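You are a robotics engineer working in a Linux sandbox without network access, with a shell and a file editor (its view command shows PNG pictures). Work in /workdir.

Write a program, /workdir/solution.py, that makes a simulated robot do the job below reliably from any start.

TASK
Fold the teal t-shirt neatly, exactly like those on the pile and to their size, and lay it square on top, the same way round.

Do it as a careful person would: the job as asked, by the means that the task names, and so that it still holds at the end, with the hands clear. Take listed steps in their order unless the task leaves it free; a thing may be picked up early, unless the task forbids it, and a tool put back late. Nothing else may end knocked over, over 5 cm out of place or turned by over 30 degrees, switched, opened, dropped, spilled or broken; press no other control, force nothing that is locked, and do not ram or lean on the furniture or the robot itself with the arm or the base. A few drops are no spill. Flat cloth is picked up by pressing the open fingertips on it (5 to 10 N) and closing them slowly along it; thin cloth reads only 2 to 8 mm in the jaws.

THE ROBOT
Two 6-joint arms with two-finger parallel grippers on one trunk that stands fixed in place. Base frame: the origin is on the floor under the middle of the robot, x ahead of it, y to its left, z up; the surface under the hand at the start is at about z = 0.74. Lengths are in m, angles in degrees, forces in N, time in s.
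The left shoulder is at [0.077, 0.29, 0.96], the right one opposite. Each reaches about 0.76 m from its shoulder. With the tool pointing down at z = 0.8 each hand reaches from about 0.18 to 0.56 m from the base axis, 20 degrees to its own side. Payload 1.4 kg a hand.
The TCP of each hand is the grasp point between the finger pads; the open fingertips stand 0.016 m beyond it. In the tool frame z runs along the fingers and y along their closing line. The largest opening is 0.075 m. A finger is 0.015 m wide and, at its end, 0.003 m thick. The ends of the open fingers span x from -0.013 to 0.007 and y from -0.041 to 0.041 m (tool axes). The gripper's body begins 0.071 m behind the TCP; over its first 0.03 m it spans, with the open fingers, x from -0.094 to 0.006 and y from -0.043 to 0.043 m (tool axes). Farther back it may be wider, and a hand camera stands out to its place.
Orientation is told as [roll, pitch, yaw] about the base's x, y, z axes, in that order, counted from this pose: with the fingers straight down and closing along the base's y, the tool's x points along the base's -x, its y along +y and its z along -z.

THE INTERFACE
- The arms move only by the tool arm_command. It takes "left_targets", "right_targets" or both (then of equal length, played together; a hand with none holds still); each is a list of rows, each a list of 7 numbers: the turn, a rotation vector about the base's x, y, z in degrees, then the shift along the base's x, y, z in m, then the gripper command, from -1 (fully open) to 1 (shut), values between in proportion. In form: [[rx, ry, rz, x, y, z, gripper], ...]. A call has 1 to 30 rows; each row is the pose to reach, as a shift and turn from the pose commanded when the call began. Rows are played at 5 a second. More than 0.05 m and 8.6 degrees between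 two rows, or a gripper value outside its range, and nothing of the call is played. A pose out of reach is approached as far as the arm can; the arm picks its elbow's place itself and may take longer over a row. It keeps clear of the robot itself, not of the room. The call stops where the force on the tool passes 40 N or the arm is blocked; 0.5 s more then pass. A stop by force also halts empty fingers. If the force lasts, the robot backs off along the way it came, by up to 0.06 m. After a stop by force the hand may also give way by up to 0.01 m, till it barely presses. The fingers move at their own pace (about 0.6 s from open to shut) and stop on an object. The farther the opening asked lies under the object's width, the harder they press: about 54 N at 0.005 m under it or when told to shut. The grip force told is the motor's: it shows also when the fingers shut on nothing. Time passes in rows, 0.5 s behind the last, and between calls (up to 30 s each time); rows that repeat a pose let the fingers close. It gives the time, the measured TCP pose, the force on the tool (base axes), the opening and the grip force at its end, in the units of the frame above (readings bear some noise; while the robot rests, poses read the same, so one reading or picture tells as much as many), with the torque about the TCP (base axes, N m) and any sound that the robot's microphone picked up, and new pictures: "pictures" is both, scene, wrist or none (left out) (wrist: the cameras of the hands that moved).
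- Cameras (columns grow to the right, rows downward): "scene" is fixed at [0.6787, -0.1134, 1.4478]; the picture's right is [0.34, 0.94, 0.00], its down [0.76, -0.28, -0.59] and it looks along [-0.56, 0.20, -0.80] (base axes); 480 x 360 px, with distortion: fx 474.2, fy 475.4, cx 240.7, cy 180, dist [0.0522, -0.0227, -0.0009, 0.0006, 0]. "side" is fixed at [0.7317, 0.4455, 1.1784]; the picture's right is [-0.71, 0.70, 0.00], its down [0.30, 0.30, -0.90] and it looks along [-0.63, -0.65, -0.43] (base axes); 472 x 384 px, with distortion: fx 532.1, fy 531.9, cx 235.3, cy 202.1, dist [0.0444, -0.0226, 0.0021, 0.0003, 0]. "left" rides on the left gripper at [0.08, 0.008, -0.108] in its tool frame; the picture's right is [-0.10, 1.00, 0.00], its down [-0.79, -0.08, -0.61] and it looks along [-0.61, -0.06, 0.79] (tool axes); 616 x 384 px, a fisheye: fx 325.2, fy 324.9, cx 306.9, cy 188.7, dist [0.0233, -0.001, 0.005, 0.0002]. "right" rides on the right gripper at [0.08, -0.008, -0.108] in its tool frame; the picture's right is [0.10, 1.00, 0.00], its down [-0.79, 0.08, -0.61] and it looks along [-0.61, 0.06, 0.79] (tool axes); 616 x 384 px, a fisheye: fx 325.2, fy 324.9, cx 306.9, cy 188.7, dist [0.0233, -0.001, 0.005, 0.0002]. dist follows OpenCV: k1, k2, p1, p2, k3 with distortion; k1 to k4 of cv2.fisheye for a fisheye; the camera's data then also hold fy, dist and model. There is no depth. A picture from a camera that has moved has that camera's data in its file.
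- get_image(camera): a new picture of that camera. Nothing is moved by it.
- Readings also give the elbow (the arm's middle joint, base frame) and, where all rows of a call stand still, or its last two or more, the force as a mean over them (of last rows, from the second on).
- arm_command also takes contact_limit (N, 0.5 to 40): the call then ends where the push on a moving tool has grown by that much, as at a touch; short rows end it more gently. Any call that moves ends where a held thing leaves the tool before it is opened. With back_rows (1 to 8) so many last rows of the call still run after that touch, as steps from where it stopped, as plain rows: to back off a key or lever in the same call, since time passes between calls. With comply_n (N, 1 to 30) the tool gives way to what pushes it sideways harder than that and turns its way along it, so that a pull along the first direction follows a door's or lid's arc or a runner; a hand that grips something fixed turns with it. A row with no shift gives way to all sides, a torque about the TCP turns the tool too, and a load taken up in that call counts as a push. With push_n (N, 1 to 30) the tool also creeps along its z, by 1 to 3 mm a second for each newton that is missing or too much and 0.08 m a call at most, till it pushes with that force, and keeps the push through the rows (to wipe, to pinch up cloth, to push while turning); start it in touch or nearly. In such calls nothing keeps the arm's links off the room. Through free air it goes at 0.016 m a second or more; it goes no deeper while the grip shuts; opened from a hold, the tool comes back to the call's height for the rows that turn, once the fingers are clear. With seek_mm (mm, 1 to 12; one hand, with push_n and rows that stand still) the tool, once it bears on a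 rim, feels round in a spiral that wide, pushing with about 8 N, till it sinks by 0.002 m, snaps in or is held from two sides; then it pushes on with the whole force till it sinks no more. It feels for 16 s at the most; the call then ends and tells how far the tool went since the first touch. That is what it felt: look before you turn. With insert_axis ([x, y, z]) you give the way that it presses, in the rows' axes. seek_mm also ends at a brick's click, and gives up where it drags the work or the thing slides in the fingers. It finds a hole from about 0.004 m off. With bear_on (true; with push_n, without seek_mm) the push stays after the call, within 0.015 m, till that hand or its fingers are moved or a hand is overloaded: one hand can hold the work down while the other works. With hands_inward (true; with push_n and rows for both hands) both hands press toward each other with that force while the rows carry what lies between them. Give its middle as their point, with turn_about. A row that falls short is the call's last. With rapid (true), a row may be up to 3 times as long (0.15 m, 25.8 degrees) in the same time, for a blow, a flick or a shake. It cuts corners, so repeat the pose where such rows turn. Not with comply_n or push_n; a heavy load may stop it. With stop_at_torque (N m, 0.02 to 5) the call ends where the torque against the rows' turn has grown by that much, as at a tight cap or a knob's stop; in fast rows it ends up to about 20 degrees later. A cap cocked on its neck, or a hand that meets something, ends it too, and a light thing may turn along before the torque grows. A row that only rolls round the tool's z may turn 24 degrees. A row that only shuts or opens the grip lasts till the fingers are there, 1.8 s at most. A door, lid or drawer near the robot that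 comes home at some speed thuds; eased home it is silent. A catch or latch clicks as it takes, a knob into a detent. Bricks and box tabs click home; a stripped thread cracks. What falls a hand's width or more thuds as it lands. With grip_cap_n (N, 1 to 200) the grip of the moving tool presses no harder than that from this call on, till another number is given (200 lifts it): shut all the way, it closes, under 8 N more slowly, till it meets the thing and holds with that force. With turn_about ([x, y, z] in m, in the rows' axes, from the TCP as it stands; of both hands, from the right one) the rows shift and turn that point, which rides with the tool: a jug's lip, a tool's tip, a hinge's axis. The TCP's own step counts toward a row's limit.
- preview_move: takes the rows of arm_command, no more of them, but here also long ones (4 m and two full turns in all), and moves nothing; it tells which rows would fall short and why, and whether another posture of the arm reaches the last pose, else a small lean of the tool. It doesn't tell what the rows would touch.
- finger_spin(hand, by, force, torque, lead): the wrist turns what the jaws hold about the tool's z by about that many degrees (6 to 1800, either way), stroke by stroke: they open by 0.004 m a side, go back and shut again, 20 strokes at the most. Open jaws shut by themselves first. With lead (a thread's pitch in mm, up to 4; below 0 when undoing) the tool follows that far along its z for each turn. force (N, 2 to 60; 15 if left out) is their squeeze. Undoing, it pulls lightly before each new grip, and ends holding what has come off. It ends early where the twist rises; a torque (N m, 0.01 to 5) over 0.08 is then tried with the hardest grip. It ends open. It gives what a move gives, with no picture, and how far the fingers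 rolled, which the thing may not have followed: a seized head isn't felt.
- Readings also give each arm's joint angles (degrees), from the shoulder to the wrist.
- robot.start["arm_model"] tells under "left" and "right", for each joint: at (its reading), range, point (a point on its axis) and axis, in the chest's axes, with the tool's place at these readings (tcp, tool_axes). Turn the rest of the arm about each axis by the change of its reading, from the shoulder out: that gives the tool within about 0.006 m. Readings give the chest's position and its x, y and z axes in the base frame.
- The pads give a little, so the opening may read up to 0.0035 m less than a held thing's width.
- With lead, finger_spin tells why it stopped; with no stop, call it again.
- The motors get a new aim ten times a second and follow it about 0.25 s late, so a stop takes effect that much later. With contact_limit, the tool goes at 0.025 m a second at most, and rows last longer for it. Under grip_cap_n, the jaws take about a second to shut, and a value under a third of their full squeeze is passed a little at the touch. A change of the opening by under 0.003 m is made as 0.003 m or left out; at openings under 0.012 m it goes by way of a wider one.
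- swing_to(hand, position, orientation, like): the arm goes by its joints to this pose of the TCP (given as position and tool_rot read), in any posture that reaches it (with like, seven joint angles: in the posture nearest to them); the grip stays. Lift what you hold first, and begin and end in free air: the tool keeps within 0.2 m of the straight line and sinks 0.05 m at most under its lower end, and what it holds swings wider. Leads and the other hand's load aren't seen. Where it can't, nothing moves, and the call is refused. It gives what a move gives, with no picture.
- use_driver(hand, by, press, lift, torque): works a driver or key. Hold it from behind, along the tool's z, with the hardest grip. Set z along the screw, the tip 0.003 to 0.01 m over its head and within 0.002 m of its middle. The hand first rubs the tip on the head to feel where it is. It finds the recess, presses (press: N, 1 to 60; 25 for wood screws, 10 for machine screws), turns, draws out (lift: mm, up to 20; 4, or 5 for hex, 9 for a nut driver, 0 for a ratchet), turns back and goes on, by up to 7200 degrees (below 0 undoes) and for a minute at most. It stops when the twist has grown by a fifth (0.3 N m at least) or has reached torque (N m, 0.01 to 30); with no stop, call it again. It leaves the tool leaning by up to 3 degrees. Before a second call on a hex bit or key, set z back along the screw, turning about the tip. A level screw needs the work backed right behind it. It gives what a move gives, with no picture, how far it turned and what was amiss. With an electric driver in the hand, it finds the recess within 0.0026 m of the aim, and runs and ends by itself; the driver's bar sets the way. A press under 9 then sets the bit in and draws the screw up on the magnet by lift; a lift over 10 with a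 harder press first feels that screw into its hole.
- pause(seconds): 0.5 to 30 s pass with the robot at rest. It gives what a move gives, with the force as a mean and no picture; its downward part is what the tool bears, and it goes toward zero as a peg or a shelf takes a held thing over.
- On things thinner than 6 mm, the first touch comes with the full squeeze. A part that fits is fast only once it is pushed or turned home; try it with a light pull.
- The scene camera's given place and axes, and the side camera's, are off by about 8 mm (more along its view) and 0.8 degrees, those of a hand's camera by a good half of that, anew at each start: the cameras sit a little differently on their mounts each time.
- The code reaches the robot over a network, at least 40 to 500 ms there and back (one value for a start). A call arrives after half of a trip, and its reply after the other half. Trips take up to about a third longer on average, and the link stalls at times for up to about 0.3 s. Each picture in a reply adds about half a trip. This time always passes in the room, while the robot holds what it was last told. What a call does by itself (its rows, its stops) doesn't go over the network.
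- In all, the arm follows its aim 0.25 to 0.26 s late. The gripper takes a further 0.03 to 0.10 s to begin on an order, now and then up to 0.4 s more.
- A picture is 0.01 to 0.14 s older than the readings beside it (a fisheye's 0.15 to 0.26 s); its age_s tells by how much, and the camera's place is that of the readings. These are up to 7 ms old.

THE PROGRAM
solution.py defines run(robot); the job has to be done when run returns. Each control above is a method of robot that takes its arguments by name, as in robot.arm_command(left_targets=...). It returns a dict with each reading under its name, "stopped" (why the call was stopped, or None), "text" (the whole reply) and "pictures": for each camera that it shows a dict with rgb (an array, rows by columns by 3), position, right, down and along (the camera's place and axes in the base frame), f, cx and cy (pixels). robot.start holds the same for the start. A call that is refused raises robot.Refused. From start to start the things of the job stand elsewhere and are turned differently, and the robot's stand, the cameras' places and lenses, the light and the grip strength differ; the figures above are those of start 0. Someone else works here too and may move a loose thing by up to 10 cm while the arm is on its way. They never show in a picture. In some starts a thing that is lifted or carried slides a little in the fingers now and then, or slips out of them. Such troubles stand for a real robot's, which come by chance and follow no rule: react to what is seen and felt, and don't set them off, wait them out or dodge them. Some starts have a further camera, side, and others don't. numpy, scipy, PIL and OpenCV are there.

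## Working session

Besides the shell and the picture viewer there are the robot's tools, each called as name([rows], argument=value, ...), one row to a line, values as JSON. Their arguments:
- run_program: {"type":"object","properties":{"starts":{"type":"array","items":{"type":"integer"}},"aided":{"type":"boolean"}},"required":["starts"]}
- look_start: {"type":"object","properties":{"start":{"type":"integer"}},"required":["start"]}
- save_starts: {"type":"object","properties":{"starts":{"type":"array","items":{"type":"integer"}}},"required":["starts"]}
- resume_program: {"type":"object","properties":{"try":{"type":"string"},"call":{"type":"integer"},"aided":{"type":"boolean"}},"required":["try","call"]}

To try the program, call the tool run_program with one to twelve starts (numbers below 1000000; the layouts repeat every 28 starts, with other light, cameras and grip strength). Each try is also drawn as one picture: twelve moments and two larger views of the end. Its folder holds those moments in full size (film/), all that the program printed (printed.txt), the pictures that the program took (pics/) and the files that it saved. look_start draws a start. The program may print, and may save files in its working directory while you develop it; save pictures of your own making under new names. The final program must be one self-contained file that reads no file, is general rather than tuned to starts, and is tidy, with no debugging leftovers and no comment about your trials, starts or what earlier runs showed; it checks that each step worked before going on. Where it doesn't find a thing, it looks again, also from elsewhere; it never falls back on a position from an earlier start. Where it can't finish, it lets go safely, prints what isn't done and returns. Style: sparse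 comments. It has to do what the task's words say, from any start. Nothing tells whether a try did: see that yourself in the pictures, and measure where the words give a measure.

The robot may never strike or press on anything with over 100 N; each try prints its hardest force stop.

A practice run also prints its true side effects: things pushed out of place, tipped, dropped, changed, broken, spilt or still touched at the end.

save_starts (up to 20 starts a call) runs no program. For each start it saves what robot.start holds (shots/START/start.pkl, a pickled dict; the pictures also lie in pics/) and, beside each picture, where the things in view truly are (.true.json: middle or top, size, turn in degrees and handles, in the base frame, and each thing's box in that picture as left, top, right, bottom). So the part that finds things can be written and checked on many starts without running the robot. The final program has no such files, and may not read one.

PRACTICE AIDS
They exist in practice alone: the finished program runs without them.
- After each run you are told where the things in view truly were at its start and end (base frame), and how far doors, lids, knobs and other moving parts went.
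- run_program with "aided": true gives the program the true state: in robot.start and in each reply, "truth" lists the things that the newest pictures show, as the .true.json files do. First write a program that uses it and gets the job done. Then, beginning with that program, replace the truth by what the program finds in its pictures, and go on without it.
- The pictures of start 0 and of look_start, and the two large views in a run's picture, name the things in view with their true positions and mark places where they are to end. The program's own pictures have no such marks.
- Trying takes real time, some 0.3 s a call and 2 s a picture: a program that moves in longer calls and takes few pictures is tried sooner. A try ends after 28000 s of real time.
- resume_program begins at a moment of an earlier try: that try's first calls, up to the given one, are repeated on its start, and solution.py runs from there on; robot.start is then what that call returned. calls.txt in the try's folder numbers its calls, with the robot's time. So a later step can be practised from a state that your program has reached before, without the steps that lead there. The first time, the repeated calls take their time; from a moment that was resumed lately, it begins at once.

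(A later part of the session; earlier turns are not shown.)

```bash
cd /workdir/dev; cat motion.py pile.py
```

```text
# ---------------------------------------------------------------- motion

class Aim:
    """Where the middle between the fingertips is to be, with the opening and the downward press."""

    # Balls round the camera and the gripper's corners: place from the fingertips, radius.
    BULGES = np.array([[.08, 0, -.124, .035]] + [[x, y, -.087, .012] for x in (-.094, .006) for y in (-.043, .043)])

    def __init__(self, tip, axes, opening=FULL_OPENING, press=0.0):
        self.tip, self.axes, self.opening, self.press = np.asarray(tip, float), axes, opening, press

    @property
    def tcp(self):
        return self.tip - TIP * self.axes[:, 2]

    @property
    def underside(self):
        return self.tip[2] + (self.BULGES[:, :3] @ self.axes[2] - self.BULGES[:, 3]).min()

    def but(self, shift=0.0, **changes):
        aim = Aim(**{**vars(self), **changes})
        aim.tip = aim.tip + shift
        return aim

    def tilted(self, axis, degrees):
        return self.but(axes=turn(np.radians(degrees) * axis) @ self.axes)

    def rows_to(self, other, pace):
        return max(np.linalg.norm(other.tcp - self.tcp) / pace,
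                   np.degrees(np.linalg.norm(turn_vector(other.axes @ self.axes.T))) / max(7.5, 150 * pace) + abs(other.press - self.press) / 3.5)

    def toward(self, other, t):
        axes = turn(t * turn_vector(other.axes @ self.axes.T)) @ self.axes
        return Aim(self.tip + t * (other.tip - self.tip), axes,
                   self.opening + t * (other.opening - self.opening), self.press + t * (other.press - self.press))


class Robot:
    """Moves the hands to true poses and keeps track of what they were last told."""

    LEEWAY = sorted(((lean, spin) for lean in range(0, 67, 3) for spin in range(-45, 46, 15)),
                    key=lambda pair: pair[0] + abs(pair[1]))

    def __init__(self, robot):
        self.robot, self.reply = robot, robot.start
        self.arms = {hand: Arm(robot.start, hand) for hand in HANDS}
        self.told = {hand: arm.joints(robot.start) for hand, arm in self.arms.items()}
        self.aims = {hand: self.pose(hand, self.told[hand]) for hand in HANDS}

    def pose(self, hand, q, opening=FULL_OPENING):
        position, axes = self.arms[hand].true_pose(q)
        return Aim(position + TIP * axes[:, 2], axes, opening)

    def where(self, hand):
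        return self.pose(hand, self.arms[hand].joints(self.reply), self.opening(hand))

    def opening(self, hand):
        return self.reply[hand + "_gripper_width"]

    def holds(self, hand):
        return self.opening(hand) > 0.001

    def refresh(self, hand, q=None):
        """Renews the hand's aim from joint angles that stand for its command."""
        self.told[hand] = self.told[hand] if q is None else q
        self.aims[hand] = self.pose(hand, self.told[hand], self.aims[hand].opening)

    def reaches(self, hand, aim, floor=TABLE):
        return aim.underside > floor and self.arms[hand].reaches(aim.tcp, aim.axes)

    def stretched(self, hand, aim, floor=TABLE):
        """The aim, leaned away from the shoulder and spun no more than it takes to reach it; None if in vain."""
        hinge = np.cross(aim.tip - self.arms[hand].points[0], UP)
        for lean, spin in self.LEEWAY:
            trial = aim.tilted(aim.axes[:, 2], spin).tilted(hinge / np.linalg.norm(hinge), lean)
            if self.reaches(hand, trial, floor):
                return trial
        return None

    def near(self, hand, aim):
        """A pose in free air that the hand reaches, as like the aim as can be."""
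        rest = resting(hand).but(opening=aim.opening)
        return next(filter(None, (self.stretched(hand, aim.toward(rest, t)) for t in (0, 0.15, 0.3, 0.6))), rest)

    def steps(self, legs, pace):
        """Cuts legs, each {hand: aim} with an optional least number of rows, into rows of {hand: (joint angles, aim)}."""
        hands = [hand for hand in HANDS if any(hand in leg for leg in legs)]
        rows = [{hand: (self.told[hand], self.aims[hand]) for hand in hands}]
        for leg in legs:
            ends = {hand: (aim, leg.get(hand, aim)) for hand, (_, aim) in rows[-1].items()}
            count = int(np.ceil(max(leg.get("rows", 1), *(a.rows_to(b, pace) for a, b in ends.values()))))
            for i in range(1, count + 1):
                rows.append({})
                for hand, (start, goal) in ends.items():
                    arm, aim = self.arms[hand], start.toward(goal, i / count)
                    q, miss, _ = arm.solve(aim.tcp, aim.axes, rows[-2][hand][0])
                    rows[-1][hand] = q - aim.press * arm.forward(q)[2][2] / JOINT_STIFFNESS, aim
                    if i == count and miss > 0.02:
                        raise Unfinished(f"the {hand} hand cannot reach {goal.tip.round(2)}")
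        return rows

    def targets(self, rows):
        targets = {}
        for hand in rows[0]:
            origin, axes, _ = self.arms[hand].forward(self.told[hand])
            targets[hand + "_targets"] = lines = []
            for q, aim in (row[hand] for row in rows):
                position, facing, _ = self.arms[hand].forward(q)
                grip = np.clip(1 - 2 * aim.opening / FULL_OPENING, -1, 1)
                lines.append([*np.degrees(turn_vector(facing @ axes.T)).tolist(), *(position - origin).tolist(), float(grip)])
        return targets

    def play(self, rows, **options):
        """Plays the rows after the first, splitting any that are too long; False if the robot stopped or fell short."""
        queue, rows = rows[:0:-1], rows[:1]
        while queue:
            last, row = rows[-1], queue[-1]
            if all(self.arms[hand].one_row(last[hand][0], row[hand][0]) for hand in row):
                rows.append(queue.pop())
            else:
                queue.append({h: ((last[h][0] + row[h][0]) / 2, last[h][1].toward(row[h][1], 0.5)) for h in row})
        for part in np.array_split(rows[1:], (len(rows) + 28) // 30):
            self.reply = self.robot.arm_command(**self.targets(part), **options)
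            failed = self.reply["stopped"] or "out of reach" in self.reply["text"]
            for hand in part[-1]:
                self.told[hand], self.aims[hand] = part[-1][hand]
                if failed:
                    self.refresh(hand, self.arms[hand].joints(self.reply))
            if failed:
                return False
        return True

    def move(self, *legs, pace=0.04, **options):
        return self.play(self.steps(legs, pace), **options)

    def travel(self, aims):
        """Brings hands to their aims and any other to rest; a hand that is in the other's way goes first."""
        first = min(HANDS, key=lambda hand: (hand in aims, SIDE[hand] * self.aims[hand].tip[1]))
        if first not in aims and np.linalg.norm(self.aims[first].tip - resting(first).tip) > 0.04:
            self.fly({first: resting(first)})
        elif first in aims and SIDE[first] * self.aims[first].tip[1] < 0.03:
            self.fly({first: aims[first]})
        return self.fly(aims)

    def fly(self, aims):
        """Goes through free air by the joints, never below the straight way."""
        rows = [{hand: (self.told[hand], self.aims[hand]) for hand in aims}]
        goals = {hand: self.arms[hand].solve(aim.tcp, aim.axes)[0] for hand, aim in aims.items()}
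        count = int(np.ceil(max(2, *(self.aims[hand].rows_to(aim, 0.04) for hand, aim in aims.items()),
                                *(np.abs(q - self.told[hand]).max() / 0.14 for hand, q in goals.items()))))
        for t in np.arange(1, count + 1) / count:
            rows.append({})
            for hand, aim in aims.items():
                q = self.told[hand] + t * (goals[hand] - self.told[hand])
                pose = self.pose(hand, q, aim.opening)
                pose.tip[2] = max(pose.tip[2], self.aims[hand].toward(aim, t).tip[2])
                rows[-1][hand] = self.arms[hand].solve(pose.tcp, pose.axes, q)[0], pose
        return self.play(rows)

    def views(self, *hands):
        """Lets the hands come to rest in free air and gives their pictures."""
        self.move({**{hand: self.aims[hand] for hand in hands}, "rows": 2}, pictures="wrist")
        for hand in hands:
            if np.linalg.norm(self.where(hand).tip - self.aims[hand].tip) > 0.012:
                self.refresh(hand, self.arms[hand].joints(self.reply))
        return [View(self.reply, self.arms[hand]) for hand in hands]

    def look(self, aims):
        self.travel({hand: self.near(hand, aim) for hand, aim in aims.items()})
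        return self.views(*aims)


def resting(hand):
    return Aim([0.32, SIDE[hand] * 0.3, 0.97], TOOL_DOWN)


# ---------------------------------------------------------------- the pile and the table

class Pile:
    """The pile's top shirt: a frame at the middle of its lower fold that points to the collar, its size and height."""

    def __init__(self, frame, size, top):
        self.frame, self.size, self.top = frame, size, top
        self.middle = frame.at(size[0] / 2, 0, top)
        self.outline = frame.world(box(*size))

    def shadow(self, views):
        """The outline of the table's part that the pile hides from these views."""
        corners = [self.outline] + [v.position[:2] + (self.outline - v.position[:2]) * (v.position[2] - TABLE)
                                    / max(v.position[2] - self.top, 0.05) for v in views]
        return cv2.convexHull(np.vstack(corners).astype(np.float32), clockwise=True)[:, 0].astype(float)


def side_of(point):
    return "left" if point[1] > 0 else "right"


def print_on(view, points):
    """Where white print shows among points on teal cloth."""
    red = view.sample(view.rgb[..., 0], points)
    return (red > 2 * np.median(red) + 15) & (view.sample(view.warmth, points) < 0.8 * np.median(view.warmth[view.wood]))


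def views_over(robot, middle):
    """Two views down on a place, from either side of it."""
    hand = side_of(middle)
    out = middle - robot.arms[hand].points[0]
    frame = Frame(*middle[:2], np.arctan2(out[1], out[0]))
    return [robot.look({hand: Aim(frame.at(0, s * 0.02, middle[2] + 0.19), frame.tool(-90 * s, -8))})[0]
            for s in (SIDE[hand], -SIDE[hand])]


def level_of(views, middle):
    """The height at which two views of a place agree best."""
    span = np.arange(-0.07, 0.07, 0.002)

    def likeness(z):
        a, b = (v.sample(v.grey, Frame(*middle[:2], 0).grid(span, span, z)) for v in views)
        both = (a > 0) & (b > 0)
        return np.corrcoef(a[both], b[both])[0, 1] if both.mean() > 0.2 else -1

    return max(np.arange(TABLE + 0.01, TABLE + 0.16, 0.002), key=likeness)


def measure_pile(views, middle, shirt):
    """The pile from two views down on it; None if it does not show."""
    top = level_of(views, middle)
    frame, score = Cover(views, top - 0.01, shirt).find(box(*FOLDED), np.arange(-90, 90, 4))
    fit = fit_shape(rims(views, top - 0.006), box, frame, FOLDED, (0.003, 0.003), top_only=True)
    note("pile", score, top, fit and fit[1])  # dev
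    if score < 0.5 or fit is None:
        return None
    frame, size = fit
    u, v = np.arange(0.015, size[0] - 0.015, 0.002), np.arange(-0.07, 0.07, 0.002)
    ink = sum(print_on(view, frame.grid(u, v, top)) for view in views).sum(1)
    if ink @ (u - size[0] / 2) > 0:  # the print lies below the collar, toward the fold
        frame = frame.moved(size[0], 0, np.pi)
    return Pile(frame, size, top)


def find_pile(robot, views, shirt):
    """Looks for the pile beside the shirt's outline, from farther out each time."""
    for y, yaw in ((0.36, 10), (0.5, 35), (0.2, 0)):
        views += robot.look({hand: Aim([0.28, SIDE[hand] * y, 1.0], orientation(0, 0, SIDE[hand] * yaw)) for hand in HANDS})
        frame, score = Cover(views, TABLE + 0.04, shirt).find(box(*FOLDED), np.arange(-90, 90, 10))
        middle = frame.at(FOLDED[0] / 2, 0, TABLE + 0.06)
        pile = score > 0.35 and measure_pile(views_over(robot, middle), middle, shirt)
        if pile:
            return pile
    raise Unfinished("the pile was not found")


class Table:
    """How far each place lies inside the table's top."""

    STEP = 0.005

    def __init__(self, views, shirt):
        grid, votes = table_grid(self.STEP, TABLE), 0
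        for view in views:
            warm = view.warmth > 0.6 * np.percentile(view.warmth[view.wood], 75)
            kind = np.where(view.teal, 1, np.where(warm, 1, -1) * (view.grey > 70))
            votes = votes + view.sample(kind, grid) / np.linalg.norm(grid - view.position, axis=2) ** 3
        top = cv2.morphologyEx(np.uint8((votes > 0) | covered(grid, shirt)), cv2.MORPH_CLOSE, np.ones((5, 5), np.uint8))
        self.corner, self.depths = grid[0, 0, :2], self.STEP * cv2.distanceTransform(top, cv2.DIST_L2, 3)

    def depth(self, points):
        cells = np.clip(np.round((points - self.corner) / self.STEP).astype(int), 0, np.array(self.depths.shape) - 1)
        return self.depths[cells[..., 0], cells[..., 1]]
```

```bash
cd /workdir/dev; cat survey.py hooks.py devlog.py sheets.py b.sh mk.py
```

```text
# ---------------------------------------------------------------- finding the shirt

# Hand poses for the calibration: x, y on the hand's side, z, lean, twist.
SURVEY = [(.27, .14, .98, 0, 0), (.30, .11, .86, 0, 10), (.40, .27, .90, 0, 0), (.53, .24, .90, 25, 0), (.27, .20, .90, 18, -15)]


def facing(hand, target, x, y, z, lean, twist):
    """A pose on the hand's own side from which its camera faces a point."""
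    tip = np.array([x, SIDE[hand] * y, z])
    out = tip - [0.06, SIDE[hand] * 0.3, z]
    bearing = np.arctan2(out[1], out[0])
    heading = np.arctan2(*(target[:2] - tip[:2])[::-1]) + SIDE[hand] * np.radians(twist)
    heading = bearing + np.clip(wrap(heading - bearing), -1.9, 1.9)
    return Aim(tip, turn(heading * UP) @ TOOL_DOWN).tilted(np.cross(out, UP) / np.linalg.norm(out), lean)


def survey(robot):
    """Finds the flat shirt and calibrates both arms on its outline; gives its frame and the views."""
    views = [View(robot.reply, arm) for arm in robot.arms.values()]
    for y in (0.14, 0.3, 0.2, None):
        shirt, score = Cover(views, CLOTH).find(PATTERN, np.arange(-180, 180, 6))
        if score > 0.5:
            for pose in SURVEY:
                views += robot.look({hand: facing(hand, shirt.at(0.2, 0), *pose) for hand in HANDS})
            shirt = calibrate(robot.arms, views, shirt)
            for hand in HANDS:
                robot.refresh(hand)
            if shirt:
                return shirt, views
        if y:
            views = robot.look({hand: Aim([0.28, SIDE[hand] * y, 1.0], TOOL_DOWN) for hand in HANDS})
    raise Unfinished("no flat teal t-shirt was found")


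def flat():
    return PATTERN


def one_side(low, high):
    return np.vstack([[0, low], [SHOULDER, high], PATTERN[7:]])


def both_sides(start, low, high, collar):
    return np.vstack([[start, low], [SHOULDER, high], PATTERN[7:12] + [0, collar], [SHOULDER, -high], [start, -low]])


# The stages of the fold: outline, its sizes and their slack, the height of the rim.
STAGES = {"flat": (flat, (), (), CLOTH),
          "one side": (one_side, (.093, .093), (.005, .005), CLOTH + .002),
          "strip": (both_sides, (0, .093, .093, 0), (.003, .005, .005, .003), CLOTH + .006),
          "packet": (both_sides, (.22, .09, .09, 0), (.005, .004, .003, .002), CLOTH + .014)}


class Shirt:
    """The shirt as it lies: its stage, the frame of its flat pattern and its outline in that frame."""

    def __init__(self, stage, frame, sizes=()):
        self.stage, self.frame, self.sizes = stage, frame, sizes
        self.shape, self.level = STAGES[stage][0](*sizes), STAGES[stage][3]
        self.outline = frame.world(self.shape)
        self.centre = (self.shape[0, 0] + NECK) / 2
        self.middle = frame.at(self.centre, 0)

    def placed(self, middle, angle):
        return Shirt(self.stage, Frame(*middle[:2], angle).moved(-self.centre, 0), self.sizes)

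    def still_there(self, views, pile):
        points, way = rims(views, self.level, pile.shadow(views))
        off = np.abs(nearest_edge(points[:, :2], self.outline)[0])
        off = off[(off < 0.12) & (np.linalg.norm(way[:, :2], axis=1) * (self.level - TABLE) < -0.016 * way[:, 2])]
        note("still", (off < 0.015).sum(), len(off))  # dev
        return (off < 0.015).sum() >= 0.6 * len(off)

    def face_up(self, views):
        grid = self.frame.grid(self.centre + np.arange(-0.07, 0.07, 0.002), np.arange(-0.06, 0.06, 0.002), TABLE + 0.025)
        ink = max(print_on(view, grid).mean() for view in views)
        note("ink", round(ink, 3))  # dev
        return ink > 0.03


def recognise(views, pile, angle):
    """The stage that fits the views best, and the area that does not fit it."""
    hidden, found = pile.shadow(views), []
    for stage, (outline, sizes, slack, level) in STAGES.items():
        cover = Cover(views, level, hidden)
        frame, score = cover.find(outline(*sizes), np.degrees(angle) + np.arange(-40, 41, 4))
        fit = score > 0.3 and fit_shape(rims(views, level, hidden), outline, frame, sizes, slack, level - CLOTH)
        if fit:
            shirt = Shirt(stage, *fit)
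            found.append((shirt, cover.misfit(shirt.outline)))
    note("stages", [(s.stage, round(m * 1e4)) for s, m in found])  # dev
    return min(found, key=lambda pair: pair[1], default=(None, np.inf))


def overview(robot, point):
    frame = Frame(*point[:2], 0)
    return robot.look({hand: Aim(frame.at(0, side * 0.19, 0.97), frame.tool(-80 * side)) for hand, side in SIDE.items()})


def locate(robot, pile, expected):
    """Looks at the shirt where it should be, then again over where it is."""
    for ahead in (-0.03, -0.03, -0.12, 0.06, -0.03):
        close = expected.stage == "packet" and ahead == -0.03
        views = views_over(robot, expected.middle + 0.03 * UP) if close else overview(robot, expected.middle + [ahead, 0, 0])
        shirt, misfit = recognise(views, pile, expected.frame.angle)
        if shirt and misfit < 0.006 and np.linalg.norm(shirt.middle - expected.middle) < 0.13 and (close or shirt.stage != "packet"):
            picture(views, shirt, expected.frame)  # dev
            shirt.turned = shirt.stage == "packet" and shirt.face_up(views)
            return shirt
        expected = shirt or expected
    raise Unfinished("the shirt does not lie as any stage of the fold should")

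P={};RAW=[];SHOTS={}
def note(*a): RAW[0].say('>',*a)
def rect(view,frame,z,u0,u1,half,res=0.00125,lines=()):
    g=frame.grid(np.arange(u1,u0,-res),np.arange(half,-half,-res),z);im=view.sample(view.rgb,g).astype(np.uint8)[:,:,::-1].copy()
    for l in lines: cv2.polylines(im,[np.int32(np.c_[half-l[:,1],u1-l[:,0]]/res)],True,(0,0,255),1)
    return im
def picture(views,shirt,frame):
    st=shirt.stage if shirt else 'none';f=shirt.frame if shirt else frame;z=shirt.level+0.004*(1+2*(st=='packet')) if shirt else CLOTH;L=[shirt.shape] if shirt else []
    u0,half={'packet':(0.16,0.14),'strip':(-0.04,0.14)}.get(st,(-0.04,0.3));res=0.001 if st=='packet' else 0.0016
    a,b=(rect(v,f,z,u0,0.47,half,res,L) for v in views);k=a.shape[1]//2;im=np.hstack([a[:,:k],b[:,k:]]) if st!='packet' else a
    if st=='packet': st=('up' if shirt.face_up(views) else 'packet')
    SHOTS[st+('+' if st in SHOTS else '')]=im;t=RAW[0].truth()
    if t and st in('strip','packet','up'): note('TRUE',st,t['top_z'],(f.local(np.array(t['own_corners']+[t['neck']]))*1e3).round().astype(int).tolist())
def eye(robot,h,p,target,lean):
    p=np.array(p);return robot.near(h,Aim(p,turn(np.arctan2(*(target-p)[1::-1])*UP)@orientation(0,-lean,0)))
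def snapu(robot,h,name):
    r=robot.robot.get_image(camera=h);SHOTS[name]=r['pictures'][h]['rgb'][::-1,::-1,::-1][60:,128:488].copy()
def hanging(robot,hand,pile,name):
    if not P.get('watch'): return
    if name=='hang': return
    a=robot.aims[hand].tip
    robot.fly({'left':eye(robot,'left',[0.5,0.05,0.92],a,50)});snapu(robot,'left',name)
def ending(robot,pile):
    h=side_of(pile.middle);views=views_over(robot,pile.middle+0.02*UP);top=level_of(views,pile.middle)
    B=[box(*pile.size)];SHOTS['end']=np.hstack([rect(v,pile.frame,pile.top+0.02,-0.05,0.26,0.14,0.001,B) for v in views[:P.get('nv',1)]])
    m=pile.middle;robot.fly({h:robot.near(h,Aim([0.25,-0.5,1.05],TOOL_DOWN))})
    robot.fly({'left':eye(robot,'left',[m[0]+0.02,max(m[1]+0.24,-0.17),0.87],m,42)});snapu(robot,'left','side')
    t=RAW[0].truth()
    if t:
        p=max([t for _,_,r in RAW[0].log for t in r.get('truth') or [] if t['name'].startswith('folded')][::-1],key=lambda t:t['centre'][2])
        f=Frame(*p['centre'][:2],np.radians(p['yaw']+90));L=lambda k:(f.local(np.array(t[k]))*1e3).round().astype(int).tolist()
        note('TRUE end top',t['top_z'],'c',L('centre'),'neck',L('neck'),'cor',L('corners'),'own',L('own_corners'),t['lies_open'],'moved',(f.local(np.array(max([t for t in RAW[0].start['truth']+RAW[0].log[17][2].get('truth',[]) if t['name'].startswith('folded')],key=lambda t:t['centre'][2])['centre']))*-1e3).round())
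def sheet():
    ims=[SHOTS[k] for k in P.get('show') or ('strip','packet','packet+','up','up+','ready','end','side') if k in SHOTS]
    if ims: cv2.imwrite('sheet.png',np.hstack([cv2.resize(i,(int(i.shape[1]*260/i.shape[0]),260),interpolation=cv2.INTER_AREA) for i in ims]))
def experiment(raw):
    RAW.append(raw);P.update(VARIANTS.get(None,{}));P.update(VARIANTS.get(number(raw),{}))
    try: fold_and_stack(Robot(raw))
    finally: sheet()


import time as _time, pickle as _pickle
class Logged:
    def __init__(s,robot):
        s.r=robot;s.start=robot.start;s.Refused=robot.Refused;s.log=[('start',{},robot.start)];s.f=open('trace.txt','w');s.n=0
    def say(s,*a): print(*a,file=s.f,flush=True)
    def __getattr__(s,name):
        def call(**kw):
            t=_time.time();r=getattr(s.r,name)(**kw);s.n+=1;s.log.append((name,kw,r))
            line='#%d %s t=%s wall %.0f %s'%(s.n,name,r.get('t'),_time.time()-t,r.get('stopped') or '')
            for h in HANDS:
                if h+'_targets' in kw and name=='arm_command':
                    line+=' | %s n%d %s F%s w%.1f g%.0f'%(h[0],len(kw[h+'_targets']),np.round(r[h+'_position'],3).tolist(),np.round(r[h+'_contact_force']).astype(int).tolist(),r[h+'_gripper_width']*1e3,r[h+'_grip_force'])
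            for l in r['text'].split('\n'):
                k=l.split(':')[0]
                if not any(k.endswith(x) for x in ('position','tool_rot','force','torque','width','angles','elbow','axes','z of')) and k!='t': line+='\n      ! '+l[:250]
            s.say(line);return r
        return call
    def truth(s):
        for _,_,r in s.log[::-1]:
            for t in r.get('truth') or []:
                if t['name']=='teal t-shirt': return t
    def save(s): _pickle.dump(s.log,open('log.pkl','wb'))
def layout(robot):
    c=[t for t in robot.start['truth'] if t['name']=='teal t-shirt'][0]['centre'][:2]
    L=[[0.448,0.027],[0.503,0.077],[0.555,0.153],[0.432,0.071],[0.507,0.106],[0.485,0.113],[0.513,-0.094],[0.464,0.094],[0.537,0.097],[0.464,0.131],[0.484,0.074],[0.457,0.138],[0.48,-0.055],[0.474,0.005],[0.477,-0.042],[0.476,0.078],[0.574,0.123],[0.448,0.002],[0.487,0.001],[0.486,-0.007],[0.458,0.11],[0.516,0.046],[0.519,0.052],[0.537,0.06],[0.49,0.125],[0.423,-0.094],[0.44,0.122],[0.494,-0.035]]
    return int(np.linalg.norm(np.array(L)-c,axis=1).argmin())

def topview(views,frame,name,z=CLOTH,lines=(),half=0.28,top=0.5,low=-0.06):
    u,v=np.meshgrid(np.arange(top,low,-0.001),np.arange(half,-half,-0.001),indexing='ij')
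    P=np.dstack([frame.world(np.dstack([u,v])),np.full_like(u,z)]);ims=[]
    for w in views:
        im=w.sample(w.rgb,P).astype(np.uint8)[:,:,::-1].copy()
        for l in lines: cv2.polylines(im,[np.int32(np.c_[(half-np.array(l)[:,1])*1000,(top-np.array(l)[:,0])*1000])],True,(0,0,255),1)
        ims.append(im)
    cv2.imwrite(name+'.png',np.hstack(ims))
def tr(raw,frame,tag=''):
    t=raw.truth()
    if t: raw.say('TRUTH',tag,{k:((frame.local(np.array(v))*1000).round().astype(int).tolist() if k in('own_corners','neck') else v) for k,v in t.items() if k not in('name','corners','box')})
def run(raw):
    raw=Logged(raw);np.set_printoptions(suppress=True,linewidth=200,precision=4)
    try: experiment(raw)
    except Exception:
        import traceback;raw.say(traceback.format_exc());print(traceback.format_exc().strip().split("\n")[-1][-100:])
    finally: raw.save()
import sys,glob,os,re,cv2,numpy as np
R=sys.argv[2] if len(sys.argv)>2 else sorted(os.listdir("/workdir/runs"))[-1][:3];pat=sys.argv[1] if len(sys.argv)>1 else 'TRUE end|SHIRT (strip|packet)'
ds=sorted(glob.glob(f'/workdir/runs/{R}_start*'),key=lambda d:int(d.split('start')[1]));ims=[]
for d in ds:
    n=d.split('start')[1]
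    if os.path.exists(d+'/trace.txt'):
        for l in open(d+'/trace.txt'):
            if re.search(pat+r'|Error|>.Unfinished',l): print(n,l.strip()[:210])
    if os.path.exists(d+'/sheet.png'):
        im=cv2.imread(d+'/sheet.png');cv2.putText(im,n,(3,18),0,0.7,(0,0,255),2);ims.append(im)
w=max(i.shape[1] for i in ims);c=max(1,2200//w);ims=[np.pad(i,((0,2),(0,w-i.shape[1]),(0,0))) for i in ims]
while len(ims)%c: ims.append(ims[0]*0)
cv2.imwrite('/tmp/g.png',np.vstack([np.hstack(ims[i:i+c]) for i in range(0,len(ims),c)]))
cd /workdir/dev; python3 mk.py core.py motion.py pile.py survey.py job.py alt.py devlog.py hooks.py var.py
import sys,pickle,glob,os
keys={}
for f in glob.glob('/workdir/shots/*/start.pkl'):
    p=pickle.load(open(f,'rb'));keys[tuple(map(float,list(p['left_joint angles'][:4])+list(p['right_joint angles'][:4])))]=int(f.split('/')[-2])
src=''.join(open('/workdir/dev/'+n).read() for n in sys.argv[1:])
src+='\nKEYS=%r\ndef number(raw):\n    p=raw.start;k=np.array(list(p["left_joint angles"][:4])+list(p["right_joint angles"][:4]));return KEYS[min(KEYS,key=lambda c:np.abs(k-c).sum())]\n'%keys
open('/workdir/solution.py','w').write(src);compile(src,'s','exec');print(len(keys),'keys')
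```

```bash
cd /workdir/dev; cat > var.py <<'E'
VARIANTS={None:{'F':1,'nv':1,'du':0.015,'long':0.012,'show':('up','ready','end','side')}, 45:{'pn':0},73:{'pn':0},101:{'pn':0},129:{'pn':1},157:{'pn':1},185:{'pn':1},213:{'pn':2},241:{'pn':2},269:{'pn':2}}
E
./b.sh; cat piles.txt | head -30; nproc
```

```text
40 keys
0(.368,-.428,-64) 1(.385,-.306,-118) 2(.562,-.273,-106) 3(.345,-.4,-115) 4(.398,-.348,-78) 5(.334,-.321,-74) 6(.525,-.467,-84) 7(.432,-.331,-116) 8(.505,-.303,-98) 9(.523,-.334,-98) 10(.34,-.431,-76) 11(.4,-.312,-107) 12(.416,-.481,-84) 13(.479,-.452,-64) 14(.459,-.471,-96) 15(.399,-.346,-87) 16(.559,-.318,-67) 17(.407,-.444,-76) 18(.435,-.43,-65) 19(.295,-.397,-90) 20(.356,-.314,-99) 21(.482,-.425,-104) 22(.488,-.308,-85) 23(.377,-.344,-91) 24(.476,-.351,-117) 25(.469,-.533,-109) 26(.401,-.319,-110) 27(.453,-.531,-67)2
```

run_program(starts=[45,73,101,129,157,185,213,241,269], aided=true)

```text
start 45: the program ran to its end; ended at 292 s after 98 calls; force stops 0; side effects: none; picture: runs/030_start45/film.png
truly, at the start (base frame, m): teal t-shirt middle [0.448, 0.002, 0.742], its own corners (two of the hem, then the upper outer ends) [[0.203, -0.143, 0.742], [0.232, 0.189, 0.742], [0.585, 0.243, 0.743], [0.54, -0.259, 0.743]], the middle of its top edge [0.65, -0.016, 0.742], 100% lying open; folded teal t-shirt middle [0.407, -0.444, 0.792], turned -76.0 degrees; folded teal t-shirt middle [0.419, -0.44, 0.771], turned -75.0 degrees; folded teal t-shirt middle [0.412, -0.434, 0.75], turned -77.0 degrees
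truly, at the end (base frame, m): teal t-shirt middle [0.401, -0.454, 0.819], its own corners (two of the hem, then the upper outer ends) [[0.469, -0.405, 0.804], [0.45, -0.446, 0.807], [0.453, -0.416, 0.826], [0.467, -0.481, 0.804]], the middle of its top edge [0.516, -0.443, 0.804], 27% lying open; folded teal t-shirt middle [0.407, -0.444, 0.792], turned -76.0 degrees; folded teal t-shirt middle [0.419, -0.44, 0.771], turned -75.0 degrees; folded teal t-shirt middle [0.412, -0.434, 0.75], turned -77.0 degrees

start 73: the program ran to its end; ended at 243 s after 91 calls; force stops 0; side effects: none; picture: runs/030_start73/film.png
truly, at the start (base frame, m): teal t-shirt middle [0.448, 0.002, 0.742], its own corners (two of the hem, then the upper outer ends) [[0.203, -0.143, 0.742], [0.232, 0.189, 0.742], [0.585, 0.243, 0.743], [0.54, -0.259, 0.743]], the middle of its top edge [0.65, -0.016, 0.742], 100% lying open; folded teal t-shirt middle [0.407, -0.444, 0.792], turned -76.0 degrees; folded teal t-shirt middle [0.419, -0.44, 0.771], turned -75.0 degrees; folded teal t-shirt middle [0.412, -0.434, 0.75], turned -77.0 degrees
truly, at the end (base frame, m): teal t-shirt middle [0.398, -0.444, 0.819], its own corners (two of the hem, then the upper outer ends) [[0.463, -0.393, 0.804], [0.476, -0.424, 0.807], [0.453, -0.425, 0.826], [0.475, -0.483, 0.807]], the middle of its top edge [0.499, -0.413, 0.806], 25% lying open; folded teal t-shirt middle [0.407, -0.444, 0.792], turned -76.0 degrees; folded teal t-shirt middle [0.419, -0.44, 0.771], turned -75.0 degrees; folded teal t-shirt middle [0.412, -0.434, 0.75], turned -77.0 degrees

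start 101: the program ran to its end; ended at 255 s after 91 calls; force stops 0; side effects: none; picture: runs/030_start101/film.png
truly, at the start (base frame, m): teal t-shirt middle [0.448, 0.002, 0.742], its own corners (two of the hem, then the upper outer ends) [[0.203, -0.143, 0.742], [0.232, 0.189, 0.742], [0.585, 0.243, 0.743], [0.54, -0.259, 0.743]], the middle of its top edge [0.65, -0.016, 0.742], 100% lying open; folded teal t-shirt middle [0.407, -0.444, 0.792], turned -76.0 degrees; folded teal t-shirt middle [0.419, -0.44, 0.771], turned -75.0 degrees; folded teal t-shirt middle [0.412, -0.434, 0.75], turned -77.0 degrees
truly, at the end (base frame, m): teal t-shirt middle [0.411, -0.448, 0.819], its own corners (two of the hem, then the upper outer ends) [[0.491, -0.374, 0.813], [0.482, -0.462, 0.809], [0.471, -0.406, 0.819], [0.471, -0.437, 0.817]], the middle of its top edge [0.523, -0.435, 0.798], 28% lying open; folded teal t-shirt middle [0.406, -0.445, 0.792], turned -76.0 degrees; folded teal t-shirt middle [0.417, -0.441, 0.771], turned -75.0 degrees; folded teal t-shirt middle [0.41, -0.435, 0.75], turned -78.0 degrees

start 129: the program ran to its end; ended at 246 s after 91 calls; force stops 0; side effects: none; picture: runs/030_start129/film.png
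truly, at the start (base frame, m): teal t-shirt middle [0.448, 0.002, 0.742], its own corners (two of the hem, then the upper outer ends) [[0.203, -0.143, 0.742], [0.232, 0.189, 0.742], [0.585, 0.243, 0.743], [0.54, -0.259, 0.743]], the middle of its top edge [0.65, -0.016, 0.742], 100% lying open; folded teal t-shirt middle [0.407, -0.444, 0.792], turned -76.0 degrees; folded teal t-shirt middle [0.419, -0.44, 0.771], turned -75.0 degrees; folded teal t-shirt middle [0.412, -0.434, 0.75], turned -77.0 degrees
truly, at the end (base frame, m): teal t-shirt middle [0.41, -0.453, 0.821], its own corners (two of the hem, then the upper outer ends) [[0.442, -0.407, 0.816], [0.453, -0.458, 0.813], [0.473, -0.413, 0.809], [0.474, -0.474, 0.803]], the middle of its top edge [0.526, -0.433, 0.803], 27% lying open; folded teal t-shirt middle [0.407, -0.444, 0.792], turned -76.0 degrees; folded teal t-shirt middle [0.419, -0.44, 0.771], turned -75.0 degrees; folded teal t-shirt middle [0.412, -0.434, 0.75], turned -77.0 degrees

start 157: the program ran to its end; ended at 279 s after 91 calls; force stops 0; side effects: none; picture: runs/030_start157/film.png
truly, at the start (base frame, m): teal t-shirt middle [0.448, 0.002, 0.742], its own corners (two of the hem, then the upper outer ends) [[0.203, -0.143, 0.742], [0.232, 0.189, 0.742], [0.585, 0.243, 0.743], [0.54, -0.259, 0.743]], the middle of its top edge [0.65, -0.016, 0.742], 100% lying open; folded teal t-shirt middle [0.407, -0.444, 0.792], turned -76.0 degrees; folded teal t-shirt middle [0.419, -0.44, 0.771], turned -75.0 degrees; folded teal t-shirt middle [0.412, -0.434, 0.75], turned -77.0 degrees
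truly, at the end (base frame, m): teal t-shirt middle [0.404, -0.455, 0.822], its own corners (two of the hem, then the upper outer ends) [[0.446, -0.414, 0.814], [0.44, -0.476, 0.824], [0.458, -0.431, 0.815], [0.466, -0.485, 0.805]], the middle of its top edge [0.524, -0.45, 0.804], 25% lying open; folded teal t-shirt middle [0.407, -0.444, 0.792], turned -76.0 degrees; folded teal t-shirt middle [0.418, -0.44, 0.771], turned -75.0 degrees; folded teal t-shirt middle [0.411, -0.435, 0.75], turned -77.0 degrees

start 185: the program ran to its end; ended at 283 s after 97 calls; force stops 0; side effects: none; picture: runs/030_start185/film.png
truly, at the start (base frame, m): teal t-shirt middle [0.448, 0.002, 0.742], its own corners (two of the hem, then the upper outer ends) [[0.203, -0.143, 0.742], [0.232, 0.189, 0.742], [0.585, 0.243, 0.743], [0.54, -0.259, 0.743]], the middle of its top edge [0.65, -0.016, 0.742], 100% lying open; folded teal t-shirt middle [0.407, -0.444, 0.792], turned -76.0 degrees; folded teal t-shirt middle [0.419, -0.44, 0.771], turned -75.0 degrees; folded teal t-shirt middle [0.412, -0.434, 0.75], turned -77.0 degrees
truly, at the end (base frame, m): teal t-shirt middle [0.405, -0.449, 0.823], its own corners (two of the hem, then the upper outer ends) [[0.425, -0.388, 0.832], [0.454, -0.457, 0.808], [0.454, -0.421, 0.82], [0.461, -0.451, 0.812]], the middle of its top edge [0.529, -0.432, 0.81], 27% lying open; folded teal t-shirt middle [0.407, -0.444, 0.792], turned -76.0 degrees; folded teal t-shirt middle [0.419, -0.44, 0.771], turned -75.0 degrees; folded teal t-shirt middle [0.412, -0.434, 0.75], turned -77.0 degrees

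start 213: the program ran to its end; ended at 250 s after 98 calls; force stops 0; side effects: none; picture: runs/030_start213/film.png
truly, at the start (base frame, m): teal t-shirt middle [0.448, 0.002, 0.742], its own corners (two of the hem, then the upper outer ends) [[0.203, -0.143, 0.742], [0.232, 0.189, 0.742], [0.585, 0.243, 0.743], [0.54, -0.259, 0.743]], the middle of its top edge [0.65, -0.016, 0.742], 100% lying open; folded teal t-shirt middle [0.407, -0.444, 0.792], turned -76.0 degrees; folded teal t-shirt middle [0.419, -0.44, 0.771], turned -75.0 degrees; folded teal t-shirt middle [0.412, -0.434, 0.75], turned -77.0 degrees
truly, at the end (base frame, m): teal t-shirt middle [0.407, -0.45, 0.818], its own corners (two of the hem, then the upper outer ends) [[0.486, -0.397, 0.808], [0.496, -0.453, 0.821], [0.468, -0.419, 0.814], [0.476, -0.444, 0.829]], the middle of its top edge [0.518, -0.437, 0.806], 28% lying open; folded teal t-shirt middle [0.4, -0.446, 0.792], turned -77.0 degrees; folded teal t-shirt middle [0.418, -0.44, 0.771], turned -75.0 degrees; folded teal t-shirt middle [0.411, -0.435, 0.75], turned -77.0 degrees

start 241: the program ran to its end; ended at 265 s after 92 calls; force stops 0; side effects: none; picture: runs/030_start241/film.png
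truly, at the start (base frame, m): teal t-shirt middle [0.448, 0.002, 0.742], its own corners (two of the hem, then the upper outer ends) [[0.203, -0.143, 0.742], [0.232, 0.189, 0.742], [0.585, 0.243, 0.743], [0.54, -0.259, 0.743]], the middle of its top edge [0.65, -0.016, 0.742], 100% lying open; folded teal t-shirt middle [0.407, -0.444, 0.792], turned -76.0 degrees; folded teal t-shirt middle [0.419, -0.44, 0.771], turned -75.0 degrees; folded teal t-shirt middle [0.412, -0.434, 0.75], turned -77.0 degrees
truly, at the end (base frame, m): teal t-shirt middle [0.416, -0.448, 0.816], its own corners (two of the hem, then the upper outer ends) [[0.483, -0.363, 0.806], [0.519, -0.478, 0.817], [0.481, -0.428, 0.812], [0.485, -0.457, 0.824]], the middle of its top edge [0.515, -0.437, 0.792], 29% lying open; folded teal t-shirt middle [0.391, -0.448, 0.792], turned -78.0 degrees; folded teal t-shirt middle [0.415, -0.441, 0.771], turned -75.0 degrees; folded teal t-shirt middle [0.41, -0.435, 0.75], turned -78.0 degrees

start 269: the program ran to its end; ended at 278 s after 97 calls; force stops 0; side effects: none; picture: runs/030_start269/film.png
truly, at the start (base frame, m): teal t-shirt middle [0.448, 0.002, 0.742], its own corners (two of the hem, then the upper outer ends) [[0.203, -0.143, 0.742], [0.232, 0.189, 0.742], [0.585, 0.243, 0.743], [0.54, -0.259, 0.743]], the middle of its top edge [0.65, -0.016, 0.742], 100% lying open; folded teal t-shirt middle [0.407, -0.444, 0.792], turned -76.0 degrees; folded teal t-shirt middle [0.419, -0.44, 0.771], turned -75.0 degrees; folded teal t-shirt middle [0.412, -0.434, 0.75], turned -77.0 degrees
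truly, at the end (base frame, m): teal t-shirt middle [0.404, -0.453, 0.818], its own corners (two of the hem, then the upper outer ends) [[0.495, -0.398, 0.812], [0.494, -0.45, 0.819], [0.457, -0.426, 0.817], [0.465, -0.467, 0.825]], the middle of its top edge [0.515, -0.443, 0.822], 27% lying open; folded teal t-shirt middle [0.403, -0.445, 0.792], turned -76.0 degrees; folded teal t-shirt middle [0.418, -0.44, 0.771], turned -75.0 degrees; folded teal t-shirt middle [0.412, -0.434, 0.75], turned -77.0 degrees
```

```bash
cd /workdir/dev; python3 sheets.py '^> (TRUE end|tilts)'
```

```text
45 > tilts -90 0 [[19, 5], [29, 8], [29, 8], [35, 0], [30, 0], [30, 0], [30, 0], [30, 0], [30, 0]]
45 > TRUE end top 0.845 c [-8, -8] neck [106, -25] cor [[-113, -80], [93, -112], [109, 75], [-97, 76]] own [[70, 23], [41, -12], [51, 16], [49, -50]] 0.27 moved [-0. -0.]
73 > tilts -90 0 [[18, 7], [28, 11], [28, 11], [35, 0], [30, 0], [30, 0], [30, 0], [30, 0], [30, 0]]
73 > TRUE end top 0.847 c [-9, 2] neck [97, 8] cor [[-100, -76], [98, -89], [94, 90], [-108, 71]] own [[67, 36], [72, 3], [49, 7], [57, -54]] 0.25 moved [-0. -0.]
101 > tilts -90 0 [[19, 7], [28, 11], [28, 11], [35, 0], [30, 0], [30, 0], [30, 0], [30, 0], [30, 0]]
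101 > TRUE end top 0.841 c [4, -4] neck [116, -19] cor [[-98, -81], [106, -106], [116, 78], [-92, 74]] own [[100, 48], [70, -35], [73, 22], [65, -8]] 0.28 moved [-1. -1.]
129 > tilts -90 0 [[18, 7], [28, 11], [28, 11], [30, 0], [30, 0], [30, 0], [30, 0], [30, 0], [30, 0]]
129 > TRUE end top 0.849 c [1, -9] neck [118, -18] cor [[-97, -79], [96, -122], [104, 85], [-86, 68]] own [[43, 27], [41, -25], [72, 14], [58, -45]] 0.27 moved [-0. -0.]
157 > tilts -90 0 [[18, 8], [27, 12], [27, 12], [30, 0], [30, 0], [30, 0], [30, 0], [30, 0], [30, 0]]
157 > TRUE end top 0.854 c [-6, -10] neck [112, -34] cor [[-99, -73], [108, -104], [104, 63], [-80, 79]] own [[45, 20], [24, -39], [53, 0], [47, -54]] 0.25 moved [-0. -0.]
185 > tilts -90 0 [[19, 5], [29, 8], [29, 8], [30, 0], [30, 0], [30, 0], [30, 0], [30, 0], [30, 0]]
185 > TRUE end top 0.852 c [-3, -4] neck [121, -18] cor [[-98, -88], [106, -101], [113, 74], [-95, 74]] own [[31, 50], [42, -24], [51, 11], [51, -20]] 0.27 moved [-0. -0.]
213 > tilts -90 0 [[19, 6], [28, 9], [28, 9], [35, 0], [30, 0], [30, 0], [30, 0], [30, 0], [30, 0]]
213 > TRUE end top 0.842 c [6, -5] neck [117, -18] cor [[-95, -87], [103, -114], [109, 86], [-95, 71]] own [[95, 28], [92, -28], [72, 11], [75, -15]] 0.28 moved [-7. -0.]
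241 > tilts -90 0 [[19, 4], [29, 7], [29, 7], [35, 0], [30, 0], [30, 0], [30, 0], [30, 0], [30, 0]]
241 > TRUE end top 0.839 c [24, -5] neck [124, -15] cor [[-74, -87], [126, -109], [127, 82], [-80, 69]] own [[108, 64], [119, -56], [92, 1], [90, -28]] 0.29 moved [-16.  -1.]
269 > tilts -90 0 [[19, 5], [29, 7], [29, 7], [35, 0], [30, 0], [30, 0], [30, 0], [30, 0], [30, 0]]
269 > TRUE end top 0.842 c [-1, -8] neck [109, -25] cor [[-105, -80], [86, -117], [112, 66], [-91, 79]] own [[101, 23], [87, -27], [57, 5], [55, -36]] 0.27 moved [-4. -0.]
```

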